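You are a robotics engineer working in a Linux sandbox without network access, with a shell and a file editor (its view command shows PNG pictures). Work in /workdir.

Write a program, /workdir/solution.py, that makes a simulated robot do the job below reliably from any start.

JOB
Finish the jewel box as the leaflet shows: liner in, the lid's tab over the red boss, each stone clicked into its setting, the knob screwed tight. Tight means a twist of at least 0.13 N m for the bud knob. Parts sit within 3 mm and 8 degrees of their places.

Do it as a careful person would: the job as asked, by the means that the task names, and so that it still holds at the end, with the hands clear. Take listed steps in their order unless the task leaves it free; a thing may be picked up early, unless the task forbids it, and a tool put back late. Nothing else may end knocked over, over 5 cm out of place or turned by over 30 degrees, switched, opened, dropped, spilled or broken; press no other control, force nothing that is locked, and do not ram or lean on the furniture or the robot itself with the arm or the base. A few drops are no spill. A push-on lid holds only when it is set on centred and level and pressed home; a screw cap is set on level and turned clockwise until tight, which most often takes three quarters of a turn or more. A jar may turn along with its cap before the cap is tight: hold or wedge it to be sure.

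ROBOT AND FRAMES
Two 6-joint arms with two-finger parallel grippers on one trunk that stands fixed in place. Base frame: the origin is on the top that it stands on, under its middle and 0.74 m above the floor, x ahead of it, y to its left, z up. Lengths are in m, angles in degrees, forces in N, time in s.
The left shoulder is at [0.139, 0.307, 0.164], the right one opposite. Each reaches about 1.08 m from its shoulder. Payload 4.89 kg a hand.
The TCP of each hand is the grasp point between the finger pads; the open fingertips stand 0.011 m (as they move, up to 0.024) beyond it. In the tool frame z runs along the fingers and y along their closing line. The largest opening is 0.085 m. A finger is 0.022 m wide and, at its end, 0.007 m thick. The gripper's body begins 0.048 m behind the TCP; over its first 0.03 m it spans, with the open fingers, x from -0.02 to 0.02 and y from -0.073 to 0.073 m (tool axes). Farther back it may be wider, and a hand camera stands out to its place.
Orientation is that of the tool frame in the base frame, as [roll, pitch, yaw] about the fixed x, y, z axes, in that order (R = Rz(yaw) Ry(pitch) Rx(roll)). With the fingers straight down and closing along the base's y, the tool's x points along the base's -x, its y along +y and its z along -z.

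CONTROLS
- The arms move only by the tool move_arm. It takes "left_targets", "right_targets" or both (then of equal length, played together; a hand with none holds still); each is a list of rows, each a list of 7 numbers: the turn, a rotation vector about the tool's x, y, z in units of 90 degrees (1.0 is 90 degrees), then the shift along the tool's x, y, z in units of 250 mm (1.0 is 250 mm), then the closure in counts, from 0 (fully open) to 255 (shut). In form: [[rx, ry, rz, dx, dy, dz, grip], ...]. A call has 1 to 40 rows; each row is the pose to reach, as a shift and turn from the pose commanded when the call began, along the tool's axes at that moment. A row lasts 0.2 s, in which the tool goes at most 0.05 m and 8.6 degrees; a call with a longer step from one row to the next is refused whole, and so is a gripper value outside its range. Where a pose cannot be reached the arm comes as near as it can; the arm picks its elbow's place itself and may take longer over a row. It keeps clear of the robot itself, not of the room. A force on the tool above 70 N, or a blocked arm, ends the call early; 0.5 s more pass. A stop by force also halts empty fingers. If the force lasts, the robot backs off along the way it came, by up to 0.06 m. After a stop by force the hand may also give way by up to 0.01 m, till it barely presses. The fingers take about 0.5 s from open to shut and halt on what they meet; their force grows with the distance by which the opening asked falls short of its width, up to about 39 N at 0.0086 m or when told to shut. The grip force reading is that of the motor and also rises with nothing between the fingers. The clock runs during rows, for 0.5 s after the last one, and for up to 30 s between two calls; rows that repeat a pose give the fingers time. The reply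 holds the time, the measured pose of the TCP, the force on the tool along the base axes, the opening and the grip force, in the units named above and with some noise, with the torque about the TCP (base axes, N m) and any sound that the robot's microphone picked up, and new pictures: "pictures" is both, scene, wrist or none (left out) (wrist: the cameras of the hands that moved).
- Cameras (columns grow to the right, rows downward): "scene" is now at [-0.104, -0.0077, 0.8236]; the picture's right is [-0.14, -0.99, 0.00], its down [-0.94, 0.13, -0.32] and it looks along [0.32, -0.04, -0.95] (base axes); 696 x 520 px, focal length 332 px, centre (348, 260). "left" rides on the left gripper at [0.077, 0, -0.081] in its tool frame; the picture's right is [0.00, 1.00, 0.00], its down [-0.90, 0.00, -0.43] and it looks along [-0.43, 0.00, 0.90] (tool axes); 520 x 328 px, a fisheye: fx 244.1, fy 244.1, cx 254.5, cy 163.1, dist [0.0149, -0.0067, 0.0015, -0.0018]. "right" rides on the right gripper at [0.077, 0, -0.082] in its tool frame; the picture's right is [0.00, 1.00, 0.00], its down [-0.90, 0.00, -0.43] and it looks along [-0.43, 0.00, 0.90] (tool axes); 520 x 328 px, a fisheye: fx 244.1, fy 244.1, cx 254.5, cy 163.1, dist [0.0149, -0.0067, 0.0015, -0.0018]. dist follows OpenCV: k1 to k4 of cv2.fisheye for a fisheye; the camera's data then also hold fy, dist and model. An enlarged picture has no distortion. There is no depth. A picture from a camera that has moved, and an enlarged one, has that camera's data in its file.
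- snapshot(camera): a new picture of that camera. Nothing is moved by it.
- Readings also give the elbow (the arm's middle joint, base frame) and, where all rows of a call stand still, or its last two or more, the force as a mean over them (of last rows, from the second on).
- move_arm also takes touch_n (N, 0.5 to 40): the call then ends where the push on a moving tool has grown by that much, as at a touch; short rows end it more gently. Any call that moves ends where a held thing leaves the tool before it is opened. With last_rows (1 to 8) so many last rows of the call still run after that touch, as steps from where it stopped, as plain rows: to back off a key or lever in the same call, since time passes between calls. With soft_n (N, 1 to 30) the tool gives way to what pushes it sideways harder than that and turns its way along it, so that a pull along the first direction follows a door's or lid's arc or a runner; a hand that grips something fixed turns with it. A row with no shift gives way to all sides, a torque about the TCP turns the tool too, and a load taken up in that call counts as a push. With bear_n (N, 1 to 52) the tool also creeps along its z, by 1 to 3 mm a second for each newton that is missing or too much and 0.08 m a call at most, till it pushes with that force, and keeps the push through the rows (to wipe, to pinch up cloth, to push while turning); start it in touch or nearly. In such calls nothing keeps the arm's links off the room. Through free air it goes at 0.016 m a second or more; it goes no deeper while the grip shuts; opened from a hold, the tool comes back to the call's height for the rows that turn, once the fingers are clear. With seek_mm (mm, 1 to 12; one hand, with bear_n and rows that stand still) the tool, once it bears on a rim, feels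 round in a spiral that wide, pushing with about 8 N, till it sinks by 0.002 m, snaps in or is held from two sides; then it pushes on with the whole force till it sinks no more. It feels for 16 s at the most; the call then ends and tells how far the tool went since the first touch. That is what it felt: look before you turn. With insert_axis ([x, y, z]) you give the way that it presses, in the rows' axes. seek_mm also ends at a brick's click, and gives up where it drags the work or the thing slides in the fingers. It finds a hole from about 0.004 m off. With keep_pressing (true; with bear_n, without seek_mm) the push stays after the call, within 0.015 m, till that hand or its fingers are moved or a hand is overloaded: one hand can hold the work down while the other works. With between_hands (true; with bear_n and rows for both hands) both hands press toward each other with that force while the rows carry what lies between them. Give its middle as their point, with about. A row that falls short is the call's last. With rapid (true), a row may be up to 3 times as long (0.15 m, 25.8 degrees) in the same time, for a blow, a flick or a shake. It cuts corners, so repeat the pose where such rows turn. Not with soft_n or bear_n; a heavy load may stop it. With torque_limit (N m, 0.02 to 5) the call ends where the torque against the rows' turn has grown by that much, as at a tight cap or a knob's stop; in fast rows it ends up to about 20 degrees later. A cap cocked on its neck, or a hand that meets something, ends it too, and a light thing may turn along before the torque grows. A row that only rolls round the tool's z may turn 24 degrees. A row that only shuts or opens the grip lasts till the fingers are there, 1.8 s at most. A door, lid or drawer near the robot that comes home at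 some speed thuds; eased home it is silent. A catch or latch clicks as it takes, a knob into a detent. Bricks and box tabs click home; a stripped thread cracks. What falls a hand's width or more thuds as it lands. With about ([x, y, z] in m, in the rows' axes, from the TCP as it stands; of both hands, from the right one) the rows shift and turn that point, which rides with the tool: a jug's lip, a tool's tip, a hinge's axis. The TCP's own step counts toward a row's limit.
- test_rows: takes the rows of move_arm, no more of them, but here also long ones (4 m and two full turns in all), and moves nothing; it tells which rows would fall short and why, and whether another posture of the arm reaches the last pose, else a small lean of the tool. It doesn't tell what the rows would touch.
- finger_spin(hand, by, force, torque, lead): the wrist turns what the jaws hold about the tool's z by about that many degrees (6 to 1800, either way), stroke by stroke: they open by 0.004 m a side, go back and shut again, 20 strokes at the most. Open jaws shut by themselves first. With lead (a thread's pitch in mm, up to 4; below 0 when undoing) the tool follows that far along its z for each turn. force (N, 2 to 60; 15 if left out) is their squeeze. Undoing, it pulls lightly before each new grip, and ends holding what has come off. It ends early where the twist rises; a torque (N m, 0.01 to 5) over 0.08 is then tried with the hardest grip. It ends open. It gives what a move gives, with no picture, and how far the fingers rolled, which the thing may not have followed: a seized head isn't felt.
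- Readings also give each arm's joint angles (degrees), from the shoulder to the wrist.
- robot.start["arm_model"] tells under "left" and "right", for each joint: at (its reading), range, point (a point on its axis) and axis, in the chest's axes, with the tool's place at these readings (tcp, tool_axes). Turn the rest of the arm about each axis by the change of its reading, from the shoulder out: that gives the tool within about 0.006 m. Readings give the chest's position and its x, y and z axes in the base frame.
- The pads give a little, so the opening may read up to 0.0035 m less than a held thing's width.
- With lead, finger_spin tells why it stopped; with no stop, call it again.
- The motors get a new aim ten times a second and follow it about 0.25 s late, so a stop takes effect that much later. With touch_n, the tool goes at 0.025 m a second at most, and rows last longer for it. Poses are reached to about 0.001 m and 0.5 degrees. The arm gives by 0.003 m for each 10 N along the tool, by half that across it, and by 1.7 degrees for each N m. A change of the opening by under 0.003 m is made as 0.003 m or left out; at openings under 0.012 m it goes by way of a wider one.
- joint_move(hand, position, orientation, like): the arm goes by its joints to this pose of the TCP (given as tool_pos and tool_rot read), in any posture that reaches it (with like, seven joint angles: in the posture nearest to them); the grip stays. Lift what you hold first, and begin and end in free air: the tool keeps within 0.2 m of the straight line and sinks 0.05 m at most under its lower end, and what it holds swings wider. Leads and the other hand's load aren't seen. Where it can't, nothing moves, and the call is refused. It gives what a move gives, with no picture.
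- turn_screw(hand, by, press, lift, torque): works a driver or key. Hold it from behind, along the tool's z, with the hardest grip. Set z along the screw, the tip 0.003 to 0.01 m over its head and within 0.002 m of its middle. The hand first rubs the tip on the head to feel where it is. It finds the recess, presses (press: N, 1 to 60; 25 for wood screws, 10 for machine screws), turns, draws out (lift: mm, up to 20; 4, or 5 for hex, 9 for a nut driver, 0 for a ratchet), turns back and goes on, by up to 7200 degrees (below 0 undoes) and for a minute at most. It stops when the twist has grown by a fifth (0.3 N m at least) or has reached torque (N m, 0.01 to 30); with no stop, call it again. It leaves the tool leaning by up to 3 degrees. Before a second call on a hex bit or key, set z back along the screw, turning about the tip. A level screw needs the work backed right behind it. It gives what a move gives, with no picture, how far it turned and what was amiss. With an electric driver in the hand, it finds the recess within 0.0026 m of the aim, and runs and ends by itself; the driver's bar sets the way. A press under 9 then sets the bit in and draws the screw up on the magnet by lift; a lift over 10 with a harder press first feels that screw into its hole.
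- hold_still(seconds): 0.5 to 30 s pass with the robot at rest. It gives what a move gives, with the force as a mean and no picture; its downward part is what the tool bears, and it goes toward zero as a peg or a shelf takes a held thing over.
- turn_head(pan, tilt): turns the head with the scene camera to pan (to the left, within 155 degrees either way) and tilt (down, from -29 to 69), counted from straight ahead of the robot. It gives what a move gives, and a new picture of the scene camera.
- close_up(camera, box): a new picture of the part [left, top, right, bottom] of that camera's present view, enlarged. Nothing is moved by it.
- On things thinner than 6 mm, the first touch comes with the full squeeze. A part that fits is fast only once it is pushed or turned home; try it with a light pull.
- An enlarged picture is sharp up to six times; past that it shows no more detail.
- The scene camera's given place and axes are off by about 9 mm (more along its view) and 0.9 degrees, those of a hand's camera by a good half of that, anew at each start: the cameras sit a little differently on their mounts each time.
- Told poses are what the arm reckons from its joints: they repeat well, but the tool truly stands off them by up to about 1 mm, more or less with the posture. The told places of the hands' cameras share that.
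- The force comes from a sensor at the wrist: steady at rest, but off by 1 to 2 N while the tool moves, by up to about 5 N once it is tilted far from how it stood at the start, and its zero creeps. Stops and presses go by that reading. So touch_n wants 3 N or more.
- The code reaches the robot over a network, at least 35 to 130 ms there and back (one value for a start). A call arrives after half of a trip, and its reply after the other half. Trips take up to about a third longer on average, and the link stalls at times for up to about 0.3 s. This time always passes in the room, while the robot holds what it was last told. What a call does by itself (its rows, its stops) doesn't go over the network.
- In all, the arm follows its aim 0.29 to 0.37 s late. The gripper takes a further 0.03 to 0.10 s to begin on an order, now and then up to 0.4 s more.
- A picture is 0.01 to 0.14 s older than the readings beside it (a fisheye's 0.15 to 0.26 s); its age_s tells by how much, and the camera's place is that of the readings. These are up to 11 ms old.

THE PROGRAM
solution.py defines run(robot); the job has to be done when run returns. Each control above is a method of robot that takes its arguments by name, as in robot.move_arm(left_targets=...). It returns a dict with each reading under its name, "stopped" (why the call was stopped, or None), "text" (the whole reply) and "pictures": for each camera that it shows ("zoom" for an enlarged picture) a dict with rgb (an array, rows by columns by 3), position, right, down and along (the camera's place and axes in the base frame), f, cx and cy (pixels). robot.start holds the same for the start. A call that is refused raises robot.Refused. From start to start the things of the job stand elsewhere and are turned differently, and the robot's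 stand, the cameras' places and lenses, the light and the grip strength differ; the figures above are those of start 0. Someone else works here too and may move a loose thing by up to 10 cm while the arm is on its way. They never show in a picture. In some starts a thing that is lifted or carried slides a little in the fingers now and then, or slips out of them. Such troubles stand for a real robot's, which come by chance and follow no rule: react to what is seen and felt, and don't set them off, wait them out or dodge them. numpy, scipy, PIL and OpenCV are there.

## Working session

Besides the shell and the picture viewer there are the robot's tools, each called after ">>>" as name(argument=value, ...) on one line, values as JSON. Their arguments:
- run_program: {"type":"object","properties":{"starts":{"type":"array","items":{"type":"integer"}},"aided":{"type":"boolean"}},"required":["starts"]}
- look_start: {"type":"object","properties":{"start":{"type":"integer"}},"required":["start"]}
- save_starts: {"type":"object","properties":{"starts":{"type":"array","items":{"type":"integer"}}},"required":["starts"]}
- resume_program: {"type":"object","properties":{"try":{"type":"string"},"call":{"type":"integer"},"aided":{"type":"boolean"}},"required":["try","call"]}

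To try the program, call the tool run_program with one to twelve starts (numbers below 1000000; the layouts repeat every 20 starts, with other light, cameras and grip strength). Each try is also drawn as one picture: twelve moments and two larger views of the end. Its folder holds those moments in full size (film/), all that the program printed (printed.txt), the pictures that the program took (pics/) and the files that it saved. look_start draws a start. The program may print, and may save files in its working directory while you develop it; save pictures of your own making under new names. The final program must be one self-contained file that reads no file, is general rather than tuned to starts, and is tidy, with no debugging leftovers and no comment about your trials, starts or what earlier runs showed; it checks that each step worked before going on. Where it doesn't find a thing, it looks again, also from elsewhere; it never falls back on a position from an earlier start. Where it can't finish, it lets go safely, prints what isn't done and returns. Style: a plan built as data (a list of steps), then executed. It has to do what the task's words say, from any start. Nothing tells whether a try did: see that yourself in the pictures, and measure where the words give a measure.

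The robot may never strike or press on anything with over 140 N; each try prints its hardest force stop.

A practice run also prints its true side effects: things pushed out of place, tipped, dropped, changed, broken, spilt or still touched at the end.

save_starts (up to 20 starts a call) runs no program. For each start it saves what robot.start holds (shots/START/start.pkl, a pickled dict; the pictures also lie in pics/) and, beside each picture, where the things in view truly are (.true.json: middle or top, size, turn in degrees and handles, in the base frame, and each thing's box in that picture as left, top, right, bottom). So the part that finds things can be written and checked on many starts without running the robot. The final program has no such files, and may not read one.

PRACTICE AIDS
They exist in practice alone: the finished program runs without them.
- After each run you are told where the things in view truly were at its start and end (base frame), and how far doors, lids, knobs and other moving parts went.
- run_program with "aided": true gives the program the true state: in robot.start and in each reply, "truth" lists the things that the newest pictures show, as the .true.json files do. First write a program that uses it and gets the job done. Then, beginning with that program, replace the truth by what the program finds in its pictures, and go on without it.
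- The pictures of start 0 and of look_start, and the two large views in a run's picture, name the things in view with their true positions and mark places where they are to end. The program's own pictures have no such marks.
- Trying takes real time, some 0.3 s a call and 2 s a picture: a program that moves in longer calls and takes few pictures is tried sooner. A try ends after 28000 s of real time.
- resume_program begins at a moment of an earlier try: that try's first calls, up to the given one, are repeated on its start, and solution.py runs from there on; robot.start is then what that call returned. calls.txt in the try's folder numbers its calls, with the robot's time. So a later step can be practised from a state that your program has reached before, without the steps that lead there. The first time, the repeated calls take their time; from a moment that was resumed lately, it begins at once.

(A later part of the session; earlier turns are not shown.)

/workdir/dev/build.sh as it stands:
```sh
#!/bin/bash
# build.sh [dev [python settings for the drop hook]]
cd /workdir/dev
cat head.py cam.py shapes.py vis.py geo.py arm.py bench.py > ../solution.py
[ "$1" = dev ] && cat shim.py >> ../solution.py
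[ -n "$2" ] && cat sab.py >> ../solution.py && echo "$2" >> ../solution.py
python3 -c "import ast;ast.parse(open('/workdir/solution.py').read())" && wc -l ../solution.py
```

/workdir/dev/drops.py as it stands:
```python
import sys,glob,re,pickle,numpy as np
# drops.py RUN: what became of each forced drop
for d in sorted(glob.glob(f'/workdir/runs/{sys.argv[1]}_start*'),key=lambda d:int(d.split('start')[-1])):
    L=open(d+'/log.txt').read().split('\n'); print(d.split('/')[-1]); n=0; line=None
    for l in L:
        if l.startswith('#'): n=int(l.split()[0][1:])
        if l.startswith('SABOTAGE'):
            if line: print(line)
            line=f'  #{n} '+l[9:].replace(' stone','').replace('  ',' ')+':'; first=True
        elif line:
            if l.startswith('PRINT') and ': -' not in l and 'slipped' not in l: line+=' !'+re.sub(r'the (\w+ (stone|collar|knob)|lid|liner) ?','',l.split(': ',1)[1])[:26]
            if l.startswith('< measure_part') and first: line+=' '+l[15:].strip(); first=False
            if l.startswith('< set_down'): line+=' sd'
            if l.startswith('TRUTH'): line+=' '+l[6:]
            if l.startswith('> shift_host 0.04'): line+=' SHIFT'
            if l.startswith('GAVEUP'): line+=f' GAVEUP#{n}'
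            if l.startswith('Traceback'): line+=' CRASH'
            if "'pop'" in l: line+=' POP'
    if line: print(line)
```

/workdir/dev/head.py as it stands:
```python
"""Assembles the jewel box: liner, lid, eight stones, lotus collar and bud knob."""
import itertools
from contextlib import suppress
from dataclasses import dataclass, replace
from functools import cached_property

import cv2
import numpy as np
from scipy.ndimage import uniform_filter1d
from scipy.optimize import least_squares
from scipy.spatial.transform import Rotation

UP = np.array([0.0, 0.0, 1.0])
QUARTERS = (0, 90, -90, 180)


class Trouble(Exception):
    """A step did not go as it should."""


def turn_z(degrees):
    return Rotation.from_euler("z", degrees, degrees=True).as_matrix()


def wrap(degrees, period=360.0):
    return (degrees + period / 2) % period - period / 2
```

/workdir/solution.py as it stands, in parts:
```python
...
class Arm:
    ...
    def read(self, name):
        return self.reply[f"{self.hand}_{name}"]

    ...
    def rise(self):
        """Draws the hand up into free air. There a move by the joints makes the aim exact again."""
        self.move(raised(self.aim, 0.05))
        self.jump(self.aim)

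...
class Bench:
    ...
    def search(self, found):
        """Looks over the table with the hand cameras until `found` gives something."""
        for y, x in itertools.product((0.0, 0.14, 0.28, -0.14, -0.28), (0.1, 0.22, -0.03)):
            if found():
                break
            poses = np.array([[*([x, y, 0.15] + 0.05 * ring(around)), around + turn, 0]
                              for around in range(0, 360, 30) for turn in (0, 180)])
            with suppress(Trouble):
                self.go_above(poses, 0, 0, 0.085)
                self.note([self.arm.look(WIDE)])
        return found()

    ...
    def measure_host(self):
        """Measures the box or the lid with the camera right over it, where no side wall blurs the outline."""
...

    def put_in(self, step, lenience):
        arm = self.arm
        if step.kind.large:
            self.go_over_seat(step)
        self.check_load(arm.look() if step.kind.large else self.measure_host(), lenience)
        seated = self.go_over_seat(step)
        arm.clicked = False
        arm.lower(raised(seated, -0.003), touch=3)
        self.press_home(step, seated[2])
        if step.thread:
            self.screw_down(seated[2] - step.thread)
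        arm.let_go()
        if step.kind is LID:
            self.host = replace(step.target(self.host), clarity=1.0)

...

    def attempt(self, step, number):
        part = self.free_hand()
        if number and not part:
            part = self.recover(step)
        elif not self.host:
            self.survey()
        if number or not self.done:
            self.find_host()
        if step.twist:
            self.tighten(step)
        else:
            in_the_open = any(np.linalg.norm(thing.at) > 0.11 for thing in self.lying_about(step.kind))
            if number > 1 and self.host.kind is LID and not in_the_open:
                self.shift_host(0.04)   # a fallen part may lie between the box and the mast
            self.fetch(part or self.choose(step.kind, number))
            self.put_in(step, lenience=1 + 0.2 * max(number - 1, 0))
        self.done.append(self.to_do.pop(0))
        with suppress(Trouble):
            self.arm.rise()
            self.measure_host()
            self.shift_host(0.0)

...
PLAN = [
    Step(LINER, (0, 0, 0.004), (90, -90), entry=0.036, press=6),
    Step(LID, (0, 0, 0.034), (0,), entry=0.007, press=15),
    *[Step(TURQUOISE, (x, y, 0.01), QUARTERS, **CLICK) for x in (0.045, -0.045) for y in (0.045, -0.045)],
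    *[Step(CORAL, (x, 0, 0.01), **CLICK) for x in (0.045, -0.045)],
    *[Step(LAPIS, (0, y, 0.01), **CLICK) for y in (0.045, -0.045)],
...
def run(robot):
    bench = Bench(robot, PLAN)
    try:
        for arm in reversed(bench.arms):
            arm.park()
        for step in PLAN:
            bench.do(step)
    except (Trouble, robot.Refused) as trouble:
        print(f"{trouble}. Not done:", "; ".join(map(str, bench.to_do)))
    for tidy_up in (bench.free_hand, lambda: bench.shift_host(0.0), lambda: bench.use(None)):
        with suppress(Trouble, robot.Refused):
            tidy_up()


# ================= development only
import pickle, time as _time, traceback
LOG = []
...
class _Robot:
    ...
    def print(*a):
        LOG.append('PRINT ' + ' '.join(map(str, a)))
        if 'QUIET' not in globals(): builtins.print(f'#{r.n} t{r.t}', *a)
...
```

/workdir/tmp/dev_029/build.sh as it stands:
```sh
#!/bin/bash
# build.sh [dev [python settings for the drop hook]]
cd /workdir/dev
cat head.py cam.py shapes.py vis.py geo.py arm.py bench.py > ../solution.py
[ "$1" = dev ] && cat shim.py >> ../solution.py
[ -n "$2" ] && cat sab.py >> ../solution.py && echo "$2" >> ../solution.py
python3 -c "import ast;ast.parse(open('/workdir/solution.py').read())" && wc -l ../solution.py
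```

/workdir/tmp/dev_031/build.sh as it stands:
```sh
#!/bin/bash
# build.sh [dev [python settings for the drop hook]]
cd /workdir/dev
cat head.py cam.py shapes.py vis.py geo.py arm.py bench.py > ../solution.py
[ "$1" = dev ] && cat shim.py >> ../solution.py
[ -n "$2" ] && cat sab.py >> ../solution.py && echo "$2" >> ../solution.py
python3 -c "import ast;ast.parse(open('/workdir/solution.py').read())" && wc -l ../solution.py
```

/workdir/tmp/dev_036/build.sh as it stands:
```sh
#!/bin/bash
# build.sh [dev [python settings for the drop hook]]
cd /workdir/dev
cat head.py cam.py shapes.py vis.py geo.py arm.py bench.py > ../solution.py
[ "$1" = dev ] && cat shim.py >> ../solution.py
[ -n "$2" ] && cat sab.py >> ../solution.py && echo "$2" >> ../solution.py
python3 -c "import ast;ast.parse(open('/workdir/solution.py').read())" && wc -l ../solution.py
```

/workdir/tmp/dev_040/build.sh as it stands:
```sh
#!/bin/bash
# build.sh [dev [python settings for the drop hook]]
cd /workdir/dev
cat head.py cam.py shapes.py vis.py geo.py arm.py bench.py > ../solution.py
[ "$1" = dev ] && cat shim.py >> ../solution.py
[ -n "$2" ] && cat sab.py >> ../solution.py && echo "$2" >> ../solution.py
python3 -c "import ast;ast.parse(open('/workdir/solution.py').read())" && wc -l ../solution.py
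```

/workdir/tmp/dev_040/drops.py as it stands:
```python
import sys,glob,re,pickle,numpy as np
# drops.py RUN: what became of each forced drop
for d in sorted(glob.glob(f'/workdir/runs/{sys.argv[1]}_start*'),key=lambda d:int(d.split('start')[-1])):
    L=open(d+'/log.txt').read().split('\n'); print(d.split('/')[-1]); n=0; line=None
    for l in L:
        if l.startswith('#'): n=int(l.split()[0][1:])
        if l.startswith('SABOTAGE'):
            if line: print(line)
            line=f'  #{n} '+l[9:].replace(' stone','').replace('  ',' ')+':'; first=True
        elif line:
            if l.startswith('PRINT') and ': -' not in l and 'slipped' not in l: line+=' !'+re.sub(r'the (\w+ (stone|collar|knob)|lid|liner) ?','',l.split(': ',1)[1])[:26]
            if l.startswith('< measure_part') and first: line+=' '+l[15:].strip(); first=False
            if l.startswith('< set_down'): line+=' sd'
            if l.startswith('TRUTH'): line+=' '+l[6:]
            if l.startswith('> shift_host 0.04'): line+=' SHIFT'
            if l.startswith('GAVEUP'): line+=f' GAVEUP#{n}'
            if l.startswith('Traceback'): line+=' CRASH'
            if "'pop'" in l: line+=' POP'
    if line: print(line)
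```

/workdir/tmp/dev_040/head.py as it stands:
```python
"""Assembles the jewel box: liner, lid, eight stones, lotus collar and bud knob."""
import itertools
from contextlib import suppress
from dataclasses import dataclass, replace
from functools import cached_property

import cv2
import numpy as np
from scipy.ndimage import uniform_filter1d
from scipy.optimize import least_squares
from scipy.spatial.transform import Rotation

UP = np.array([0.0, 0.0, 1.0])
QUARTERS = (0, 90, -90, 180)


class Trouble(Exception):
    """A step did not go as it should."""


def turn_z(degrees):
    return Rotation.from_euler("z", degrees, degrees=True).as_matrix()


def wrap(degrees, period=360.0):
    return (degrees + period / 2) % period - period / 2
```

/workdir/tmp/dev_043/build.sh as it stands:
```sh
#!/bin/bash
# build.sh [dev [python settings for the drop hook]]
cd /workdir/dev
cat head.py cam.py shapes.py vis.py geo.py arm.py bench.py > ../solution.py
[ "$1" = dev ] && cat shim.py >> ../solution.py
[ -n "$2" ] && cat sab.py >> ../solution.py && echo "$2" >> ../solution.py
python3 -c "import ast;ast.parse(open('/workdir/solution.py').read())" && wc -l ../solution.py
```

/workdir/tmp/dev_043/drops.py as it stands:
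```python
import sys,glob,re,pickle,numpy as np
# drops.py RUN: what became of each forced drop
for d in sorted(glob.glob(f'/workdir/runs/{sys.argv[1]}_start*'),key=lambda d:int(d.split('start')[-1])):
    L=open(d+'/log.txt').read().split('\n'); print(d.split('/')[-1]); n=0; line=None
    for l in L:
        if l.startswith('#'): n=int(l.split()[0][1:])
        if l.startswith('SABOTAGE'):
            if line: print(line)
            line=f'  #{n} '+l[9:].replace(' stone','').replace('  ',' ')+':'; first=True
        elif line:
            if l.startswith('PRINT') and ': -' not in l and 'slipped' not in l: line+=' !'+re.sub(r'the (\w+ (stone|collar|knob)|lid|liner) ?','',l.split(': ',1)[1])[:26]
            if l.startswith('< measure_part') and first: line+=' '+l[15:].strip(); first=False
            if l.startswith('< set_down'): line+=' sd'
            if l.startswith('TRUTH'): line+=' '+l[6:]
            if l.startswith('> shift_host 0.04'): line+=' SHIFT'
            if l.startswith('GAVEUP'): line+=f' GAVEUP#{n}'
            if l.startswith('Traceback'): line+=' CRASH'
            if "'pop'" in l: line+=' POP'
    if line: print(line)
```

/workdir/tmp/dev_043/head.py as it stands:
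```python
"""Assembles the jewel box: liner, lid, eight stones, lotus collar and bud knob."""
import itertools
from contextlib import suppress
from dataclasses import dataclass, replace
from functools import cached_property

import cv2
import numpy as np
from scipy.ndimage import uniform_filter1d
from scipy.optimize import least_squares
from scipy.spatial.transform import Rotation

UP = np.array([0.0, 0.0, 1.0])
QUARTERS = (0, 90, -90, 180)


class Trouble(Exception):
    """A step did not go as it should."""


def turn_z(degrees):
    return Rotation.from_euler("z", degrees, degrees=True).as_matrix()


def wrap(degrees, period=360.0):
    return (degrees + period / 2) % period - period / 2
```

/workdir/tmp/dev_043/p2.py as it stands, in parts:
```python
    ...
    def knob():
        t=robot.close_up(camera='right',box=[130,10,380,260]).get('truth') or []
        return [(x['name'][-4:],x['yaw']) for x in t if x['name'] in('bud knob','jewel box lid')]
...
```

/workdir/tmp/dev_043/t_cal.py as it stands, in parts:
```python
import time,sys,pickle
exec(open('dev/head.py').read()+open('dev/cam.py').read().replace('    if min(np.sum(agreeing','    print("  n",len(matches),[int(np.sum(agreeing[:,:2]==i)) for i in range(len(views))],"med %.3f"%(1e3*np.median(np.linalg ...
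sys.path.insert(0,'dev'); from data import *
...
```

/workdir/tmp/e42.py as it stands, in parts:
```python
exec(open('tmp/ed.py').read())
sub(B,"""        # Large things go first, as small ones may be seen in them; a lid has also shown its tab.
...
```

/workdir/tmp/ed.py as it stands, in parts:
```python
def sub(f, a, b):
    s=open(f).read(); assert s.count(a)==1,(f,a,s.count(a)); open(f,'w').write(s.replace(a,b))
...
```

```bash
cd /workdir; cat > tmp/e43.py <<'E'
exec(open('tmp/ed.py').read())
sub(B,"""        with suppress(Trouble):
            self.arm.rise()
            self.measure_host()
""","""        with suppress(Trouble, self.robot.Refused):     # the step is done; the next one sees to any mishap here
            self.arm.rise()
            self.measure_host()
""")
sub(B,"""        with suppress(Trouble, robot.Refused):
            tidy_up()
""","""        try:
            tidy_up()
        except (Trouble, robot.Refused) as trouble:
            print(f"While tidying up: {trouble}.")
""")
sub(B,"""    def attempt(self, step, number):
""","""    def attempt(self, step, number):
        \"\"\"One go at the step; `number` counts the ones before it.\"\"\"
""")
sub(B,"""    def put_in(self, step, lenience):
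""","""    def put_in(self, step, lenience):
        \"\"\"Takes the load to its seat, presses or screws it home, and lets go.\"\"\"
""")
sub('dev/head.py','''"""Assembles the jewel box: liner, lid, eight stones, lotus collar and bud knob."""
''','''"""Assembles the jewel box: liner, lid, eight stones, lotus collar and bud knob.

PLAN, at the end, lists the leaflet's steps. The cameras are calibrated on the marks of the table, and things are found
by laying their outlines on the pictures. Each part is measured on the table and in the fingers, and its fit is checked
by its height and by the click or the twist. After a mishap the part is set down or sought anew, and gripped again.
"""
''')
E
python3 tmp/e43.py; dev/build.sh; python3 - <<'E'
import ast,re,collections
s=open('/workdir/solution.py').read(); t=ast.parse(s)
names=collections.Counter(re.findall(r'[A-Za-z_]\w*',s))
print('once:',[n.name for n in ast.walk(t) if isinstance(n,(ast.FunctionDef,ast.ClassDef)) and names[n.name]==1], [n.id for n in ast.walk(t) if isinstance(n,ast.Name) and isinstance(n.ctx,ast.Store) and names[n.id]==1])
for f in ast.walk(t):
    if isinstance(f,ast.FunctionDef):
        used={n.id for n in ast.walk(f) if isinstance(n,ast.Name) and isinstance(n.ctx,ast.Load)}
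        un=[a.arg for a in f.args.args if a.arg not in used and a.arg!='self']+[n.id for n in ast.walk(f) if isinstance(n,ast.Name) and isinstance(n.ctx,ast.Store) and n.id not in used and n.id!='_']
        if un: print(f.name,un)
print('long',[i+1 for i,l in enumerate(s.split('\n')) if len(l)>120], 'open(' in s, 'truth' in s, re.findall(r'#.*(?:start|run|trial|tried).*',s))
E
sed -n '/def measure_host/,/def find_host/p;/def recover/,$p' solution.py
```

```text
1298 ../solution.py
once: ['__str__'] []
long [] False False []
    def measure_host(self):
        """Measures the box or the lid with the camera right over it, where no side wall blurs the outline."""
        surmised = self.host
        for _ in range(3):
            view, before = self.look_over_host(), self.host
            seen = clearest([fit(view, before), *spot(view, before.kind, before.at[2])])
            lids = [lid for lid in spot(view, LID) if apart(lid, seen) < 0.04] if seen.kind is BOX else []
            if seen.clarity < 0.33 or clearest([seen, *lids]) is not seen:
                break
            self.move_host(seen)
            if apart(seen, before) < 0.008:
                return view
        self.mistaken.append(surmised)
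        self.host = replace(self.host, clarity=0.0)
        raise Trouble(f"the {self.host.kind.name} is not where it was")

    def find_host(self):
    def recover(self, step):
        """Looks round anew after a mishap; gives the step's part if it had to be taken off the box."""
        self.survey()
        needed = sum(other.kind is step.kind and not other.twist for other in self.to_do)
        if not self.host or len(self.lying_about(step.kind)) >= needed:
            return None
        return self.clear_host(step)

    def attempt(self, step, number):
        """One go at the step; `number` counts the ones before it."""
        part = self.free_hand()
        if number and not part:
            part = self.recover(step)
        elif not self.host:
            self.survey()
        if number or not self.done:
            self.find_host()
        if step.twist:
            self.tighten(step)
        else:
            in_the_open = any(np.linalg.norm(thing.at) > 0.11 for thing in self.lying_about(step.kind))
            if number > 1 and self.host.kind is LID and not in_the_open:
                self.shift_host(0.04)   # a fallen part may lie between the box and the mast
            self.fetch(part or self.choose(step.kind, number))
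            self.put_in(step, lenience=1 + 0.2 * max(number - 1, 0))
        self.done.append(self.to_do.pop(0))
        with suppress(Trouble, self.robot.Refused):     # the step is done; the next one sees to any mishap here
            self.arm.rise()
            self.measure_host()
            self.shift_host(0.0)

    def do(self, step):
        for number in range(10):
            try:
                return self.attempt(step, number)
            except (Trouble, self.robot.Refused) as trouble:
                print(f"To {step}: {trouble}.")
                self.upset.add(step.kind)
        raise Trouble(f"Could not {step}")


CLICK = dict(entry=0.004, press=20, clicks=True)
PLAN = [
    Step(LINER, (0, 0, 0.004), (90, -90), entry=0.036, press=6),
    Step(LID, (0, 0, 0.034), (0,), entry=0.007, press=15),
    *[Step(TURQUOISE, (x, y, 0.01), QUARTERS, **CLICK) for x in (0.045, -0.045) for y in (0.045, -0.045)],
    *[Step(CORAL, (x, 0, 0.01), **CLICK) for x in (0.045, -0.045)],
    *[Step(LAPIS, (0, y, 0.01), **CLICK) for y in (0.045, -0.045)],
    Step(COLLAR, (0, 0, 0.023), tuple(range(15, 360, 30)), entry=0.017, press=6),
    Step(KNOB, (0, 0, 0.031), entry=0.004, press=4, thread=0.0056),
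    Step(KNOB, (0, 0, 0.031), press=5, twist=0.18),
]


def run(robot):
    bench = Bench(robot, PLAN)
    try:
        for arm in reversed(bench.arms):
            arm.park()
        for step in PLAN:
            bench.do(step)
    except (Trouble, robot.Refused) as trouble:
        print(f"{trouble}. Not done:", "; ".join(map(str, bench.to_do)))
    for tidy_up in (bench.free_hand, lambda: bench.shift_host(0.0), lambda: bench.use(None)):
        try:
            tidy_up()
        except (Trouble, robot.Refused) as trouble:
            print(f"While tidying up: {trouble}.")
```

```bash
cd /workdir; cp solution.py tmp/clean_044.py; dev/build.sh dev "SEED=3; SHARE=(0.3,1); PROB=dict(liner=0.5,lid=1); PLAN=PLAN[:2]"
```

```text
1428 ../solution.py
```

>>> run_program(starts=[0,2,3,5,9,11,14,17], aided=true)

```text
start 0: the program ran to its end; ended at 195 s after 152 calls; force stops 0; side effects: none; picture: runs/044_start0/film.png
truly, at the start (base frame, m): velvet liner middle [0.193, -0.253, 0.013], turned 77.0 degrees; jewel box lid middle [-0.024, -0.264, 0.02], turned 89.0 degrees; lotus collar middle [-0.019, 0.149, 0.004], turned 120.0 degrees; square turquoise stone middle [0.098, 0.097, 0.007], turned 81.0 degrees; square turquoise stone middle [0.265, 0.013, 0.007], turned 99.0 degrees; square turquoise stone middle [0.216, 0.113, 0.007], turned 128.0 degrees; square turquoise stone middle [0.095, 0.307, 0.007], turned 133.0 degrees; round coral stone middle [0.073, 0.163, 0.008], turned 78.0 degrees; round coral stone middle [0.249, 0.238, 0.008], turned 118.0 degrees; round lapis stone middle [0.156, 0.179, 0.008], turned 52.0 degrees; round lapis stone middle [0.16, 0.343, 0.008], turned 120.0 degrees; bud knob middle [0.066, 0.21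, 0.014], turned 73.0 degrees; jewel box middle [0.131, -0.05, 0.02], turned 90.0 degrees
truly, at the end (base frame, m): jewel box lid middle [0.138, -0.05, 0.054], turned 90.0 degrees; lotus collar middle [-0.019, 0.149, 0.004], turned 120.0 degrees; square turquoise stone middle [0.098, 0.097, 0.007], turned 81.0 degrees; square turquoise stone middle [0.265, 0.013, 0.007], turned 99.0 degrees; square turquoise stone middle [0.216, 0.113, 0.007], turned 128.0 degrees; square turquoise stone middle [0.095, 0.307, 0.007], turned 133.0 degrees; round coral stone middle [0.073, 0.163, 0.008], turned 78.0 degrees; round coral stone middle [0.249, 0.238, 0.008], turned 118.0 degrees; round lapis stone middle [0.156, 0.179, 0.008], turned 52.0 degrees; round lapis stone middle [0.16, 0.343, 0.008], turned 120.0 degrees; bud knob middle [0.066, 0.21, 0.014], turned 73.0 degrees
calls 152 time 195.4 cpu 4

start 2: the program ran to its end; ended at 160 s after 121 calls; force stops 0; side effects: none; picture: runs/044_start2/film.png
truly, at the start (base frame, m): velvet liner middle [0.194, -0.228, 0.013], turned 89.0 degrees; jewel box lid middle [0.0, -0.184, 0.02], turned 101.0 degrees; lotus collar middle [0.016, 0.179, 0.004], turned 93.0 degrees; square turquoise stone middle [0.235, 0.052, 0.007], turned 101.0 degrees; square turquoise stone middle [0.124, 0.14, 0.007], turned 132.0 degrees; square turquoise stone middle [0.15, 0.205, 0.007], turned 106.0 degrees; square turquoise stone middle [0.097, 0.223, 0.007], turned 156.0 degrees; round coral stone middle [0.2, 0.239, 0.008], turned 41.0 degrees; round lapis stone middle [0.226, 0.168, 0.008], turned 81.0 degrees; round lapis stone middle [0.258, 0.261, 0.008], turned 70.0 degrees; bud knob middle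 [0.008, 0.257, 0.014], turned 53.0 degrees
truly, at the end (base frame, m): velvet liner middle [0.13, 0.001, 0.017], turned 90.0 degrees; jewel box lid middle [0.138, 0.001, 0.054], turned 90.0 degrees; lotus collar middle [0.016, 0.179, 0.004], turned 93.0 degrees; square turquoise stone middle [0.235, 0.052, 0.007], turned 101.0 degrees; square turquoise stone middle [0.124, 0.14, 0.007], turned 132.0 degrees; square turquoise stone middle [0.15, 0.205, 0.007], turned 106.0 degrees; square turquoise stone middle [0.097, 0.223, 0.007], turned 156.0 degrees; round coral stone middle [0.2, 0.239, 0.008], turned 41.0 degrees; round coral stone middle [0.1, 0.317, 0.008], turned 128.0 degrees; round lapis stone middle [0.226, 0.168, 0.008], turned 81.0 degrees; round lapis stone middle [0.258, 0.261, 0.008], turned 70.0 degrees; bud knob middle [0.008, 0.257, 0.014], turned 53.0 degrees
calls 121 time 160.1 cpu 4

start 3: the program ran to its end; ended at 192 s after 152 calls; force stops 0; side effects: none; picture: runs/044_start3/film.png
truly, at the start (base frame, m): velvet liner middle [0.211, -0.216, 0.013], turned 62.0 degrees; jewel box lid middle [0.022, -0.242, 0.02], turned 104.0 degrees; lotus collar middle [0.073, 0.056, 0.004], turned 69.0 degrees; square turquoise stone middle [0.232, 0.129, 0.007], turned 96.0 degrees; square turquoise stone middle [0.238, 0.052, 0.007], turned 72.0 degrees; square turquoise stone middle [0.028, 0.199, 0.007], turned 87.0 degrees; square turquoise stone middle [0.142, 0.281, 0.007], turned 98.0 degrees; round coral stone middle [0.286, 0.127, 0.008], turned 48.0 degrees; round coral stone middle [0.17, 0.173, 0.008], turned 114.0 degrees; round lapis stone middle [0.221, 0.225, 0.008], turned 107.0 degrees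; round lapis stone middle [0.105, 0.26, 0.008], turned 117.0 degrees; bud knob middle [0.001, 0.258, 0.014], turned 88.0 degrees
truly, at the end (base frame, m): velvet liner middle [0.13, -0.051, 0.017], turned 90.0 degrees; jewel box lid middle [0.138, -0.05, 0.054], turned 90.0 degrees; lotus collar middle [0.073, 0.056, 0.004], turned 69.0 degrees; square turquoise stone middle [0.232, 0.129, 0.007], turned 96.0 degrees; square turquoise stone middle [0.238, 0.052, 0.007], turned 72.0 degrees; square turquoise stone middle [0.028, 0.199, 0.007], turned 87.0 degrees; square turquoise stone middle [0.142, 0.281, 0.007], turned 98.0 degrees; round coral stone middle [0.286, 0.127, 0.008], turned 48.0 degrees; round coral stone middle [0.17, 0.173, 0.008], turned 114.0 degrees; round lapis stone middle [0.221, 0.225, 0.008], turned 107.0 degrees; round lapis stone middle [0.105, 0.26, 0.008], turned 117.0 degrees; bud knob middle [0.001, 0.258, 0.014], turned 88.0 degrees
calls 152 time 191.7 cpu 4

start 5: the program ran to its end; ended at 909 s after 676 calls; force stops 0; side effects: none; picture: runs/044_start5/film.png
truly, at the start (base frame, m): velvet liner middle [0.233, -0.239, 0.013], turned 93.0 degrees; jewel box lid middle [0.051, -0.163, 0.02], turned 100.0 degrees; lotus collar middle [0.094, 0.16, 0.004], turned 106.0 degrees; square turquoise stone middle [0.284, 0.154, 0.007], turned 95.0 degrees; square turquoise stone middle [0.218, 0.13, 0.007], turned 121.0 degrees; square turquoise stone middle [0.25, 0.19, 0.007], turned 92.0 degrees; square turquoise stone middle [0.072, 0.239, 0.007], turned 118.0 degrees; round coral stone middle [0.14, 0.214, 0.008], turned 94.0 degrees; round coral stone middle [0.259, 0.302, 0.008], turned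 128.0 degrees; round lapis stone middle [0.218, 0.292, 0.008], turned 70.0 degrees; round lapis stone middle [0.171, 0.283, 0.008], turned 119.0 degrees; bud knob middle [0.038, 0.294, 0.014], turned 83.0 degrees; jewel box middle [0.131, 0.0, 0.02], turned 90.0 degrees
truly, at the end (base frame, m): velvet liner middle [0.131, 0.0, 0.017], turned 90.0 degrees; jewel box lid middle [0.142, -0.029, 0.06], turned 90.0 degrees; lotus collar middle [0.094, 0.16, 0.004], turned 106.0 degrees; square turquoise stone middle [0.284, 0.154, 0.007], turned 95.0 degrees; square turquoise stone middle [0.218, 0.13, 0.007], turned 121.0 degrees; square turquoise stone middle [0.25, 0.19, 0.007], turned 92.0 degrees; square turquoise stone middle [0.072, 0.239, 0.007], turned 118.0 degrees; round coral stone middle [0.14, 0.214, 0.008], turned 94.0 degrees; round coral stone middle [0.259, 0.302, 0.008], turned 128.0 degrees; round lapis stone middle [0.218, 0.292, 0.008], turned 70.0 degrees; round lapis stone middle [0.171, 0.283, 0.008], turned 119.0 degrees; bud knob middle [0.038, 0.294, 0.014], turned 83.0 degrees
calls 676 time 908.9 cpu 15

start 9: the program ran to its end; ended at 936 s after 721 calls; force stops 0; side effects: none; picture: runs/044_start9/film.png
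truly, at the start (base frame, m): velvet liner middle [0.224, -0.16, 0.013], turned 109.0 degrees; jewel box lid middle [0.032, -0.142, 0.02], turned 106.0 degrees; lotus collar middle [0.09, 0.179, 0.004], turned 77.0 degrees; square turquoise stone middle [0.227, 0.169, 0.007], turned 78.0 degrees; square turquoise stone middle [0.161, 0.219, 0.007], turned 79.0 degrees; square turquoise stone middle [0.077, 0.247, 0.007], turned 131.0 degrees; square turquoise stone middle [0.055, 0.29, 0.007], turned 147.0 degrees; round coral stone middle [0.275, 0.153, 0.008], turned 67.0 degrees; round coral stone middle [0.166, 0.282, 0.008], turned 90.0 degrees; round lapis stone middle [0.294, 0.215, 0.008], turned 108.0 degrees; round lapis stone middle [0.271, 0.33, 0.008], turned 101.0 degrees; bud knob middle [-0.045, 0.318, 0.014], turned 103.0 degrees; jewel box middle [0.131, 0.05, 0.02], turned 90.0 degrees
truly, at the end (base frame, m): velvet liner middle [0.13, 0.05, 0.017], turned 90.0 degrees; jewel box lid middle [0.146, -0.069, 0.04], turned 89.0 degrees; lotus collar middle [0.09, 0.179, 0.004], turned 77.0 degrees; square turquoise stone middle [0.227, 0.169, 0.007], turned 78.0 degrees; square turquoise stone middle [0.161, 0.219, 0.007], turned 79.0 degrees; square turquoise stone middle [0.077, 0.247, 0.007], turned 131.0 degrees; square turquoise stone middle [0.055, 0.29, 0.007], turned 147.0 degrees; round coral stone middle [0.275, 0.153, 0.008], turned 67.0 degrees; round coral stone middle [0.166, 0.282, 0.008], turned 90.0 degrees; round lapis stone middle [0.294, 0.215, 0.008], turned 108.0 degrees; round lapis stone middle [0.271, 0.33, 0.008], turned 101.0 degrees; bud knob middle [-0.045, 0.318, 0.014], turned 103.0 degrees
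calls 721 time 936.4 cpu 15

start 11: the program ran to its end; ended at 191 s after 156 calls; force stops 0; side effects: none; picture: runs/044_start11/film.png
truly, at the start (base frame, m): velvet liner middle [0.205, -0.302, 0.013], turned 72.0 degrees; jewel box lid middle [0.034, -0.277, 0.02], turned 93.0 degrees; lotus collar middle [0.057, 0.141, 0.004], turned 64.0 degrees; square turquoise stone middle [0.288, 0.069, 0.007], turned 43.0 degrees; square turquoise stone middle [0.154, 0.085, 0.007], turned 82.0 degrees; square turquoise stone middle [0.128, 0.152, 0.007], turned 128.0 degrees; square turquoise stone middle [0.017, 0.201, 0.007], turned 146.0 degrees; round coral stone middle [0.272, 0.163, 0.008], turned 90.0 degrees; round coral stone middle [0.192, 0.169, 0.008], turned 89.0 degrees; round lapis stone middle [0.279, 0.114, 0.008], turned 50.0 degrees; round lapis stone middle [0.238, 0.299, 0.008], turned 93.0 degrees; bud knob middle [0.076, 0.216, 0.014], turned 96.0 degrees
truly, at the end (base frame, m): jewel box lid middle [0.138, -0.05, 0.054], turned 90.0 degrees; lotus collar middle [0.057, 0.141, 0.004], turned 64.0 degrees; square turquoise stone middle [0.288, 0.069, 0.007], turned 43.0 degrees; square turquoise stone middle [0.154, 0.085, 0.007], turned 82.0 degrees; square turquoise stone middle [0.128, 0.152, 0.007], turned 128.0 degrees; square turquoise stone middle [0.017, 0.201, 0.007], turned 146.0 degrees; round coral stone middle [0.272, 0.163, 0.008], turned 90.0 degrees; round coral stone middle [0.192, 0.169, 0.008], turned 89.0 degrees; round lapis stone middle [0.279, 0.114, 0.008], turned 50.0 degrees; round lapis stone middle [0.238, 0.299, 0.008], turned 93.0 degrees; bud knob middle [0.076, 0.216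, 0.014], turned 96.0 degrees
calls 156 time 190.9 cpu 4

start 14: the program ran to its end; ended at 196 s after 154 calls; force stops 0; side effects: none; picture: runs/044_start14/film.png
truly, at the start (base frame, m): velvet liner middle [0.219, -0.169, 0.013], turned 61.0 degrees; jewel box lid middle [0.016, -0.152, 0.02], turned 120.0 degrees; lotus collar middle [0.054, 0.193, 0.004], turned 65.0 degrees; square turquoise stone middle [0.237, 0.152, 0.007], turned 84.0 degrees; square turquoise stone middle [0.117, 0.211, 0.007], turned 136.0 degrees; square turquoise stone middle [0.005, 0.138, 0.007], turned 147.0 degrees; square turquoise stone middle [0.142, 0.267, 0.007], turned 148.0 degrees; round coral stone middle [0.113, 0.159, 0.008], turned 98.0 degrees; round coral stone middle [0.273, 0.34, 0.008], turned 133.0 degrees; round lapis stone middle [0.171, 0.339, 0.008], turned 110.0 degrees; round lapis stone middle [0.115, 0.324, 0.008], turned 98.0 degrees; bud knob middle [-0.022, 0.315, 0.014], turned 52.0 degrees; jewel box middle [0.131, 0.05, 0.02], turned 90.0 degrees
truly, at the end (base frame, m): jewel box lid middle [0.138, 0.05, 0.054], turned 90.0 degrees; lotus collar middle [0.054, 0.193, 0.004], turned 65.0 degrees; square turquoise stone middle [0.237, 0.152, 0.007], turned 84.0 degrees; square turquoise stone middle [0.117, 0.211, 0.007], turned 136.0 degrees; square turquoise stone middle [0.005, 0.138, 0.007], turned 147.0 degrees; square turquoise stone middle [0.142, 0.267, 0.007], turned 148.0 degrees; round coral stone middle [0.113, 0.159, 0.008], turned 98.0 degrees; round coral stone middle [0.273, 0.34, 0.008], turned 133.0 degrees; round lapis stone middle [0.171, 0.339, 0.008], turned 110.0 degrees; round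 lapis stone middle [0.115, 0.324, 0.008], turned 98.0 degrees; bud knob middle [-0.022, 0.315, 0.014], turned 52.0 degrees
calls 154 time 195.9 cpu 4

start 17: the program ran to its end; ended at 731 s after 573 calls; force stops 0; side effects: none; picture: runs/044_start17/film.png
truly, at the start (base frame, m): velvet liner middle [0.202, -0.242, 0.013], turned 113.0 degrees; jewel box lid middle [0.026, -0.158, 0.02], turned 90.0 degrees; lotus collar middle [0.14, 0.109, 0.004], turned 87.0 degrees; square turquoise stone middle [0.242, 0.169, 0.007], turned 36.0 degrees; square turquoise stone middle [0.261, 0.076, 0.007], turned 70.0 degrees; square turquoise stone middle [0.189, 0.106, 0.007], turned 93.0 degrees; square turquoise stone middle [0.165, 0.205, 0.007], turned 156.0 degrees; round coral stone middle [0.091, 0.279, 0.008], turned 99.0 degrees; round coral stone middle [0.04, 0.228, 0.008], turned 152.0 degrees; round lapis stone middle [0.241, 0.291, 0.008], turned 87.0 degrees; round lapis stone middle [0.222, 0.228, 0.008], turned 129.0 degrees; bud knob middle [-0.041, 0.222, 0.014], turned 118.0 degrees
truly, at the end (base frame, m): velvet liner middle [0.151, -0.095, 0.038], turned 90.0 degrees; jewel box lid middle [0.026, -0.158, 0.02], turned 90.0 degrees; lotus collar middle [0.14, 0.109, 0.004], turned 87.0 degrees; square turquoise stone middle [0.242, 0.169, 0.007], turned 36.0 degrees; square turquoise stone middle [0.261, 0.076, 0.007], turned 70.0 degrees; square turquoise stone middle [0.189, 0.106, 0.007], turned 93.0 degrees; square turquoise stone middle [0.165, 0.205, 0.007], turned 156.0 degrees; round coral stone middle [0.091, 0.279, 0.008], turned 99.0 degrees; round coral stone middle [0.04, 0.228, 0.008], turned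 152.0 degrees; round lapis stone middle [0.241, 0.291, 0.008], turned 87.0 degrees; round lapis stone middle [0.222, 0.228, 0.008], turned 129.0 degrees; bud knob middle [-0.041, 0.222, 0.014], turned 118.0 degrees
calls 573 time 731.2 cpu 14
```

```bash
cd /workdir; python3 dev/drops.py 044 | cut -c1-300
```

```text
044_start0
  #46 liner [ 0.172 -0.185 0.125]: <liner [184.3, -224.0, 0.0] y79.1 c0.86>
  #103 lid [ 0.038 -0.171 0.128]: <lid [10.0, -203.8, 0.0] y-3.2 c0.75>
044_start2
  #72 lid [ 0.14 -0.12 0.14]: <lid [119.6, -141.9, 0.0] y-0.7 c0.64>
044_start3
  #46 liner [ 0.195 -0.183 0.125]: <liner [212.0, -216.2, 0.0] y62.0 c0.85>
  #103 lid [ 0.13 -0.05 0.15]: <lid [110.1, -200.0, 0.0] y-10.0 c0.77>
044_start5
  #46 liner [ 0.218 -0.205 0.125]: <liner [231.5, -235.3, 0.0] y93.1 c0.86> !the fingers did not get .
  #129 lid [ 0.131 -0.   0.14 ]: !no lid is to be seen. !no lid is to be seen. !no lid is to be seen. !no lid is to be seen. !no lid is to be seen. !is not where it was. GAVEUP#672 !fit 
044_start9
  #46 liner [ 0.177 -0.056 0.125]: <liner [186.8, -77.4, 0.0] y-78.5 c0.75> sd
  #119 lid [ 0.119 -0.026 0.15 ]: !no lid is to be seen. !no lid is to be seen. !no lid is to be seen. !no lid is to be seen. !no lid is to be seen. !no lid is to be seen. GAVEUP#718 !fit 
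044_start11
  #46 liner [ 0.152 -0.122 0.125]: <liner [211.1, -217.5, 0.0] y92.4 c0.88>
  #107 lid [ 0.04 -0.244 0.15 ]: <lid [25.4, -247.2, 0.0] y-6.7 c0.77>
044_start14
  #89 lid [ 0.105 -0.125 0.15 ]: <lid [99.5, -161.1, 0.0] y30.3 c0.70>
044_start17
  #46 liner [ 0.14 -0.034 0.125]: !is not where it was. !no liner is to be seen. !no liner is to be seen. !no liner is to be seen. !no liner is to be seen. !no liner is to be seen. GAVEUP#570 !fit ; fit 
```

```bash
cd /workdir; dev/build.sh; cmp solution.py tmp/clean_044.py && grep -c -E "SABOT|LOG|pickle|truth" solution.py; cp -r dev tmp/dev_045
```

```text
1298 ../solution.py
0
```

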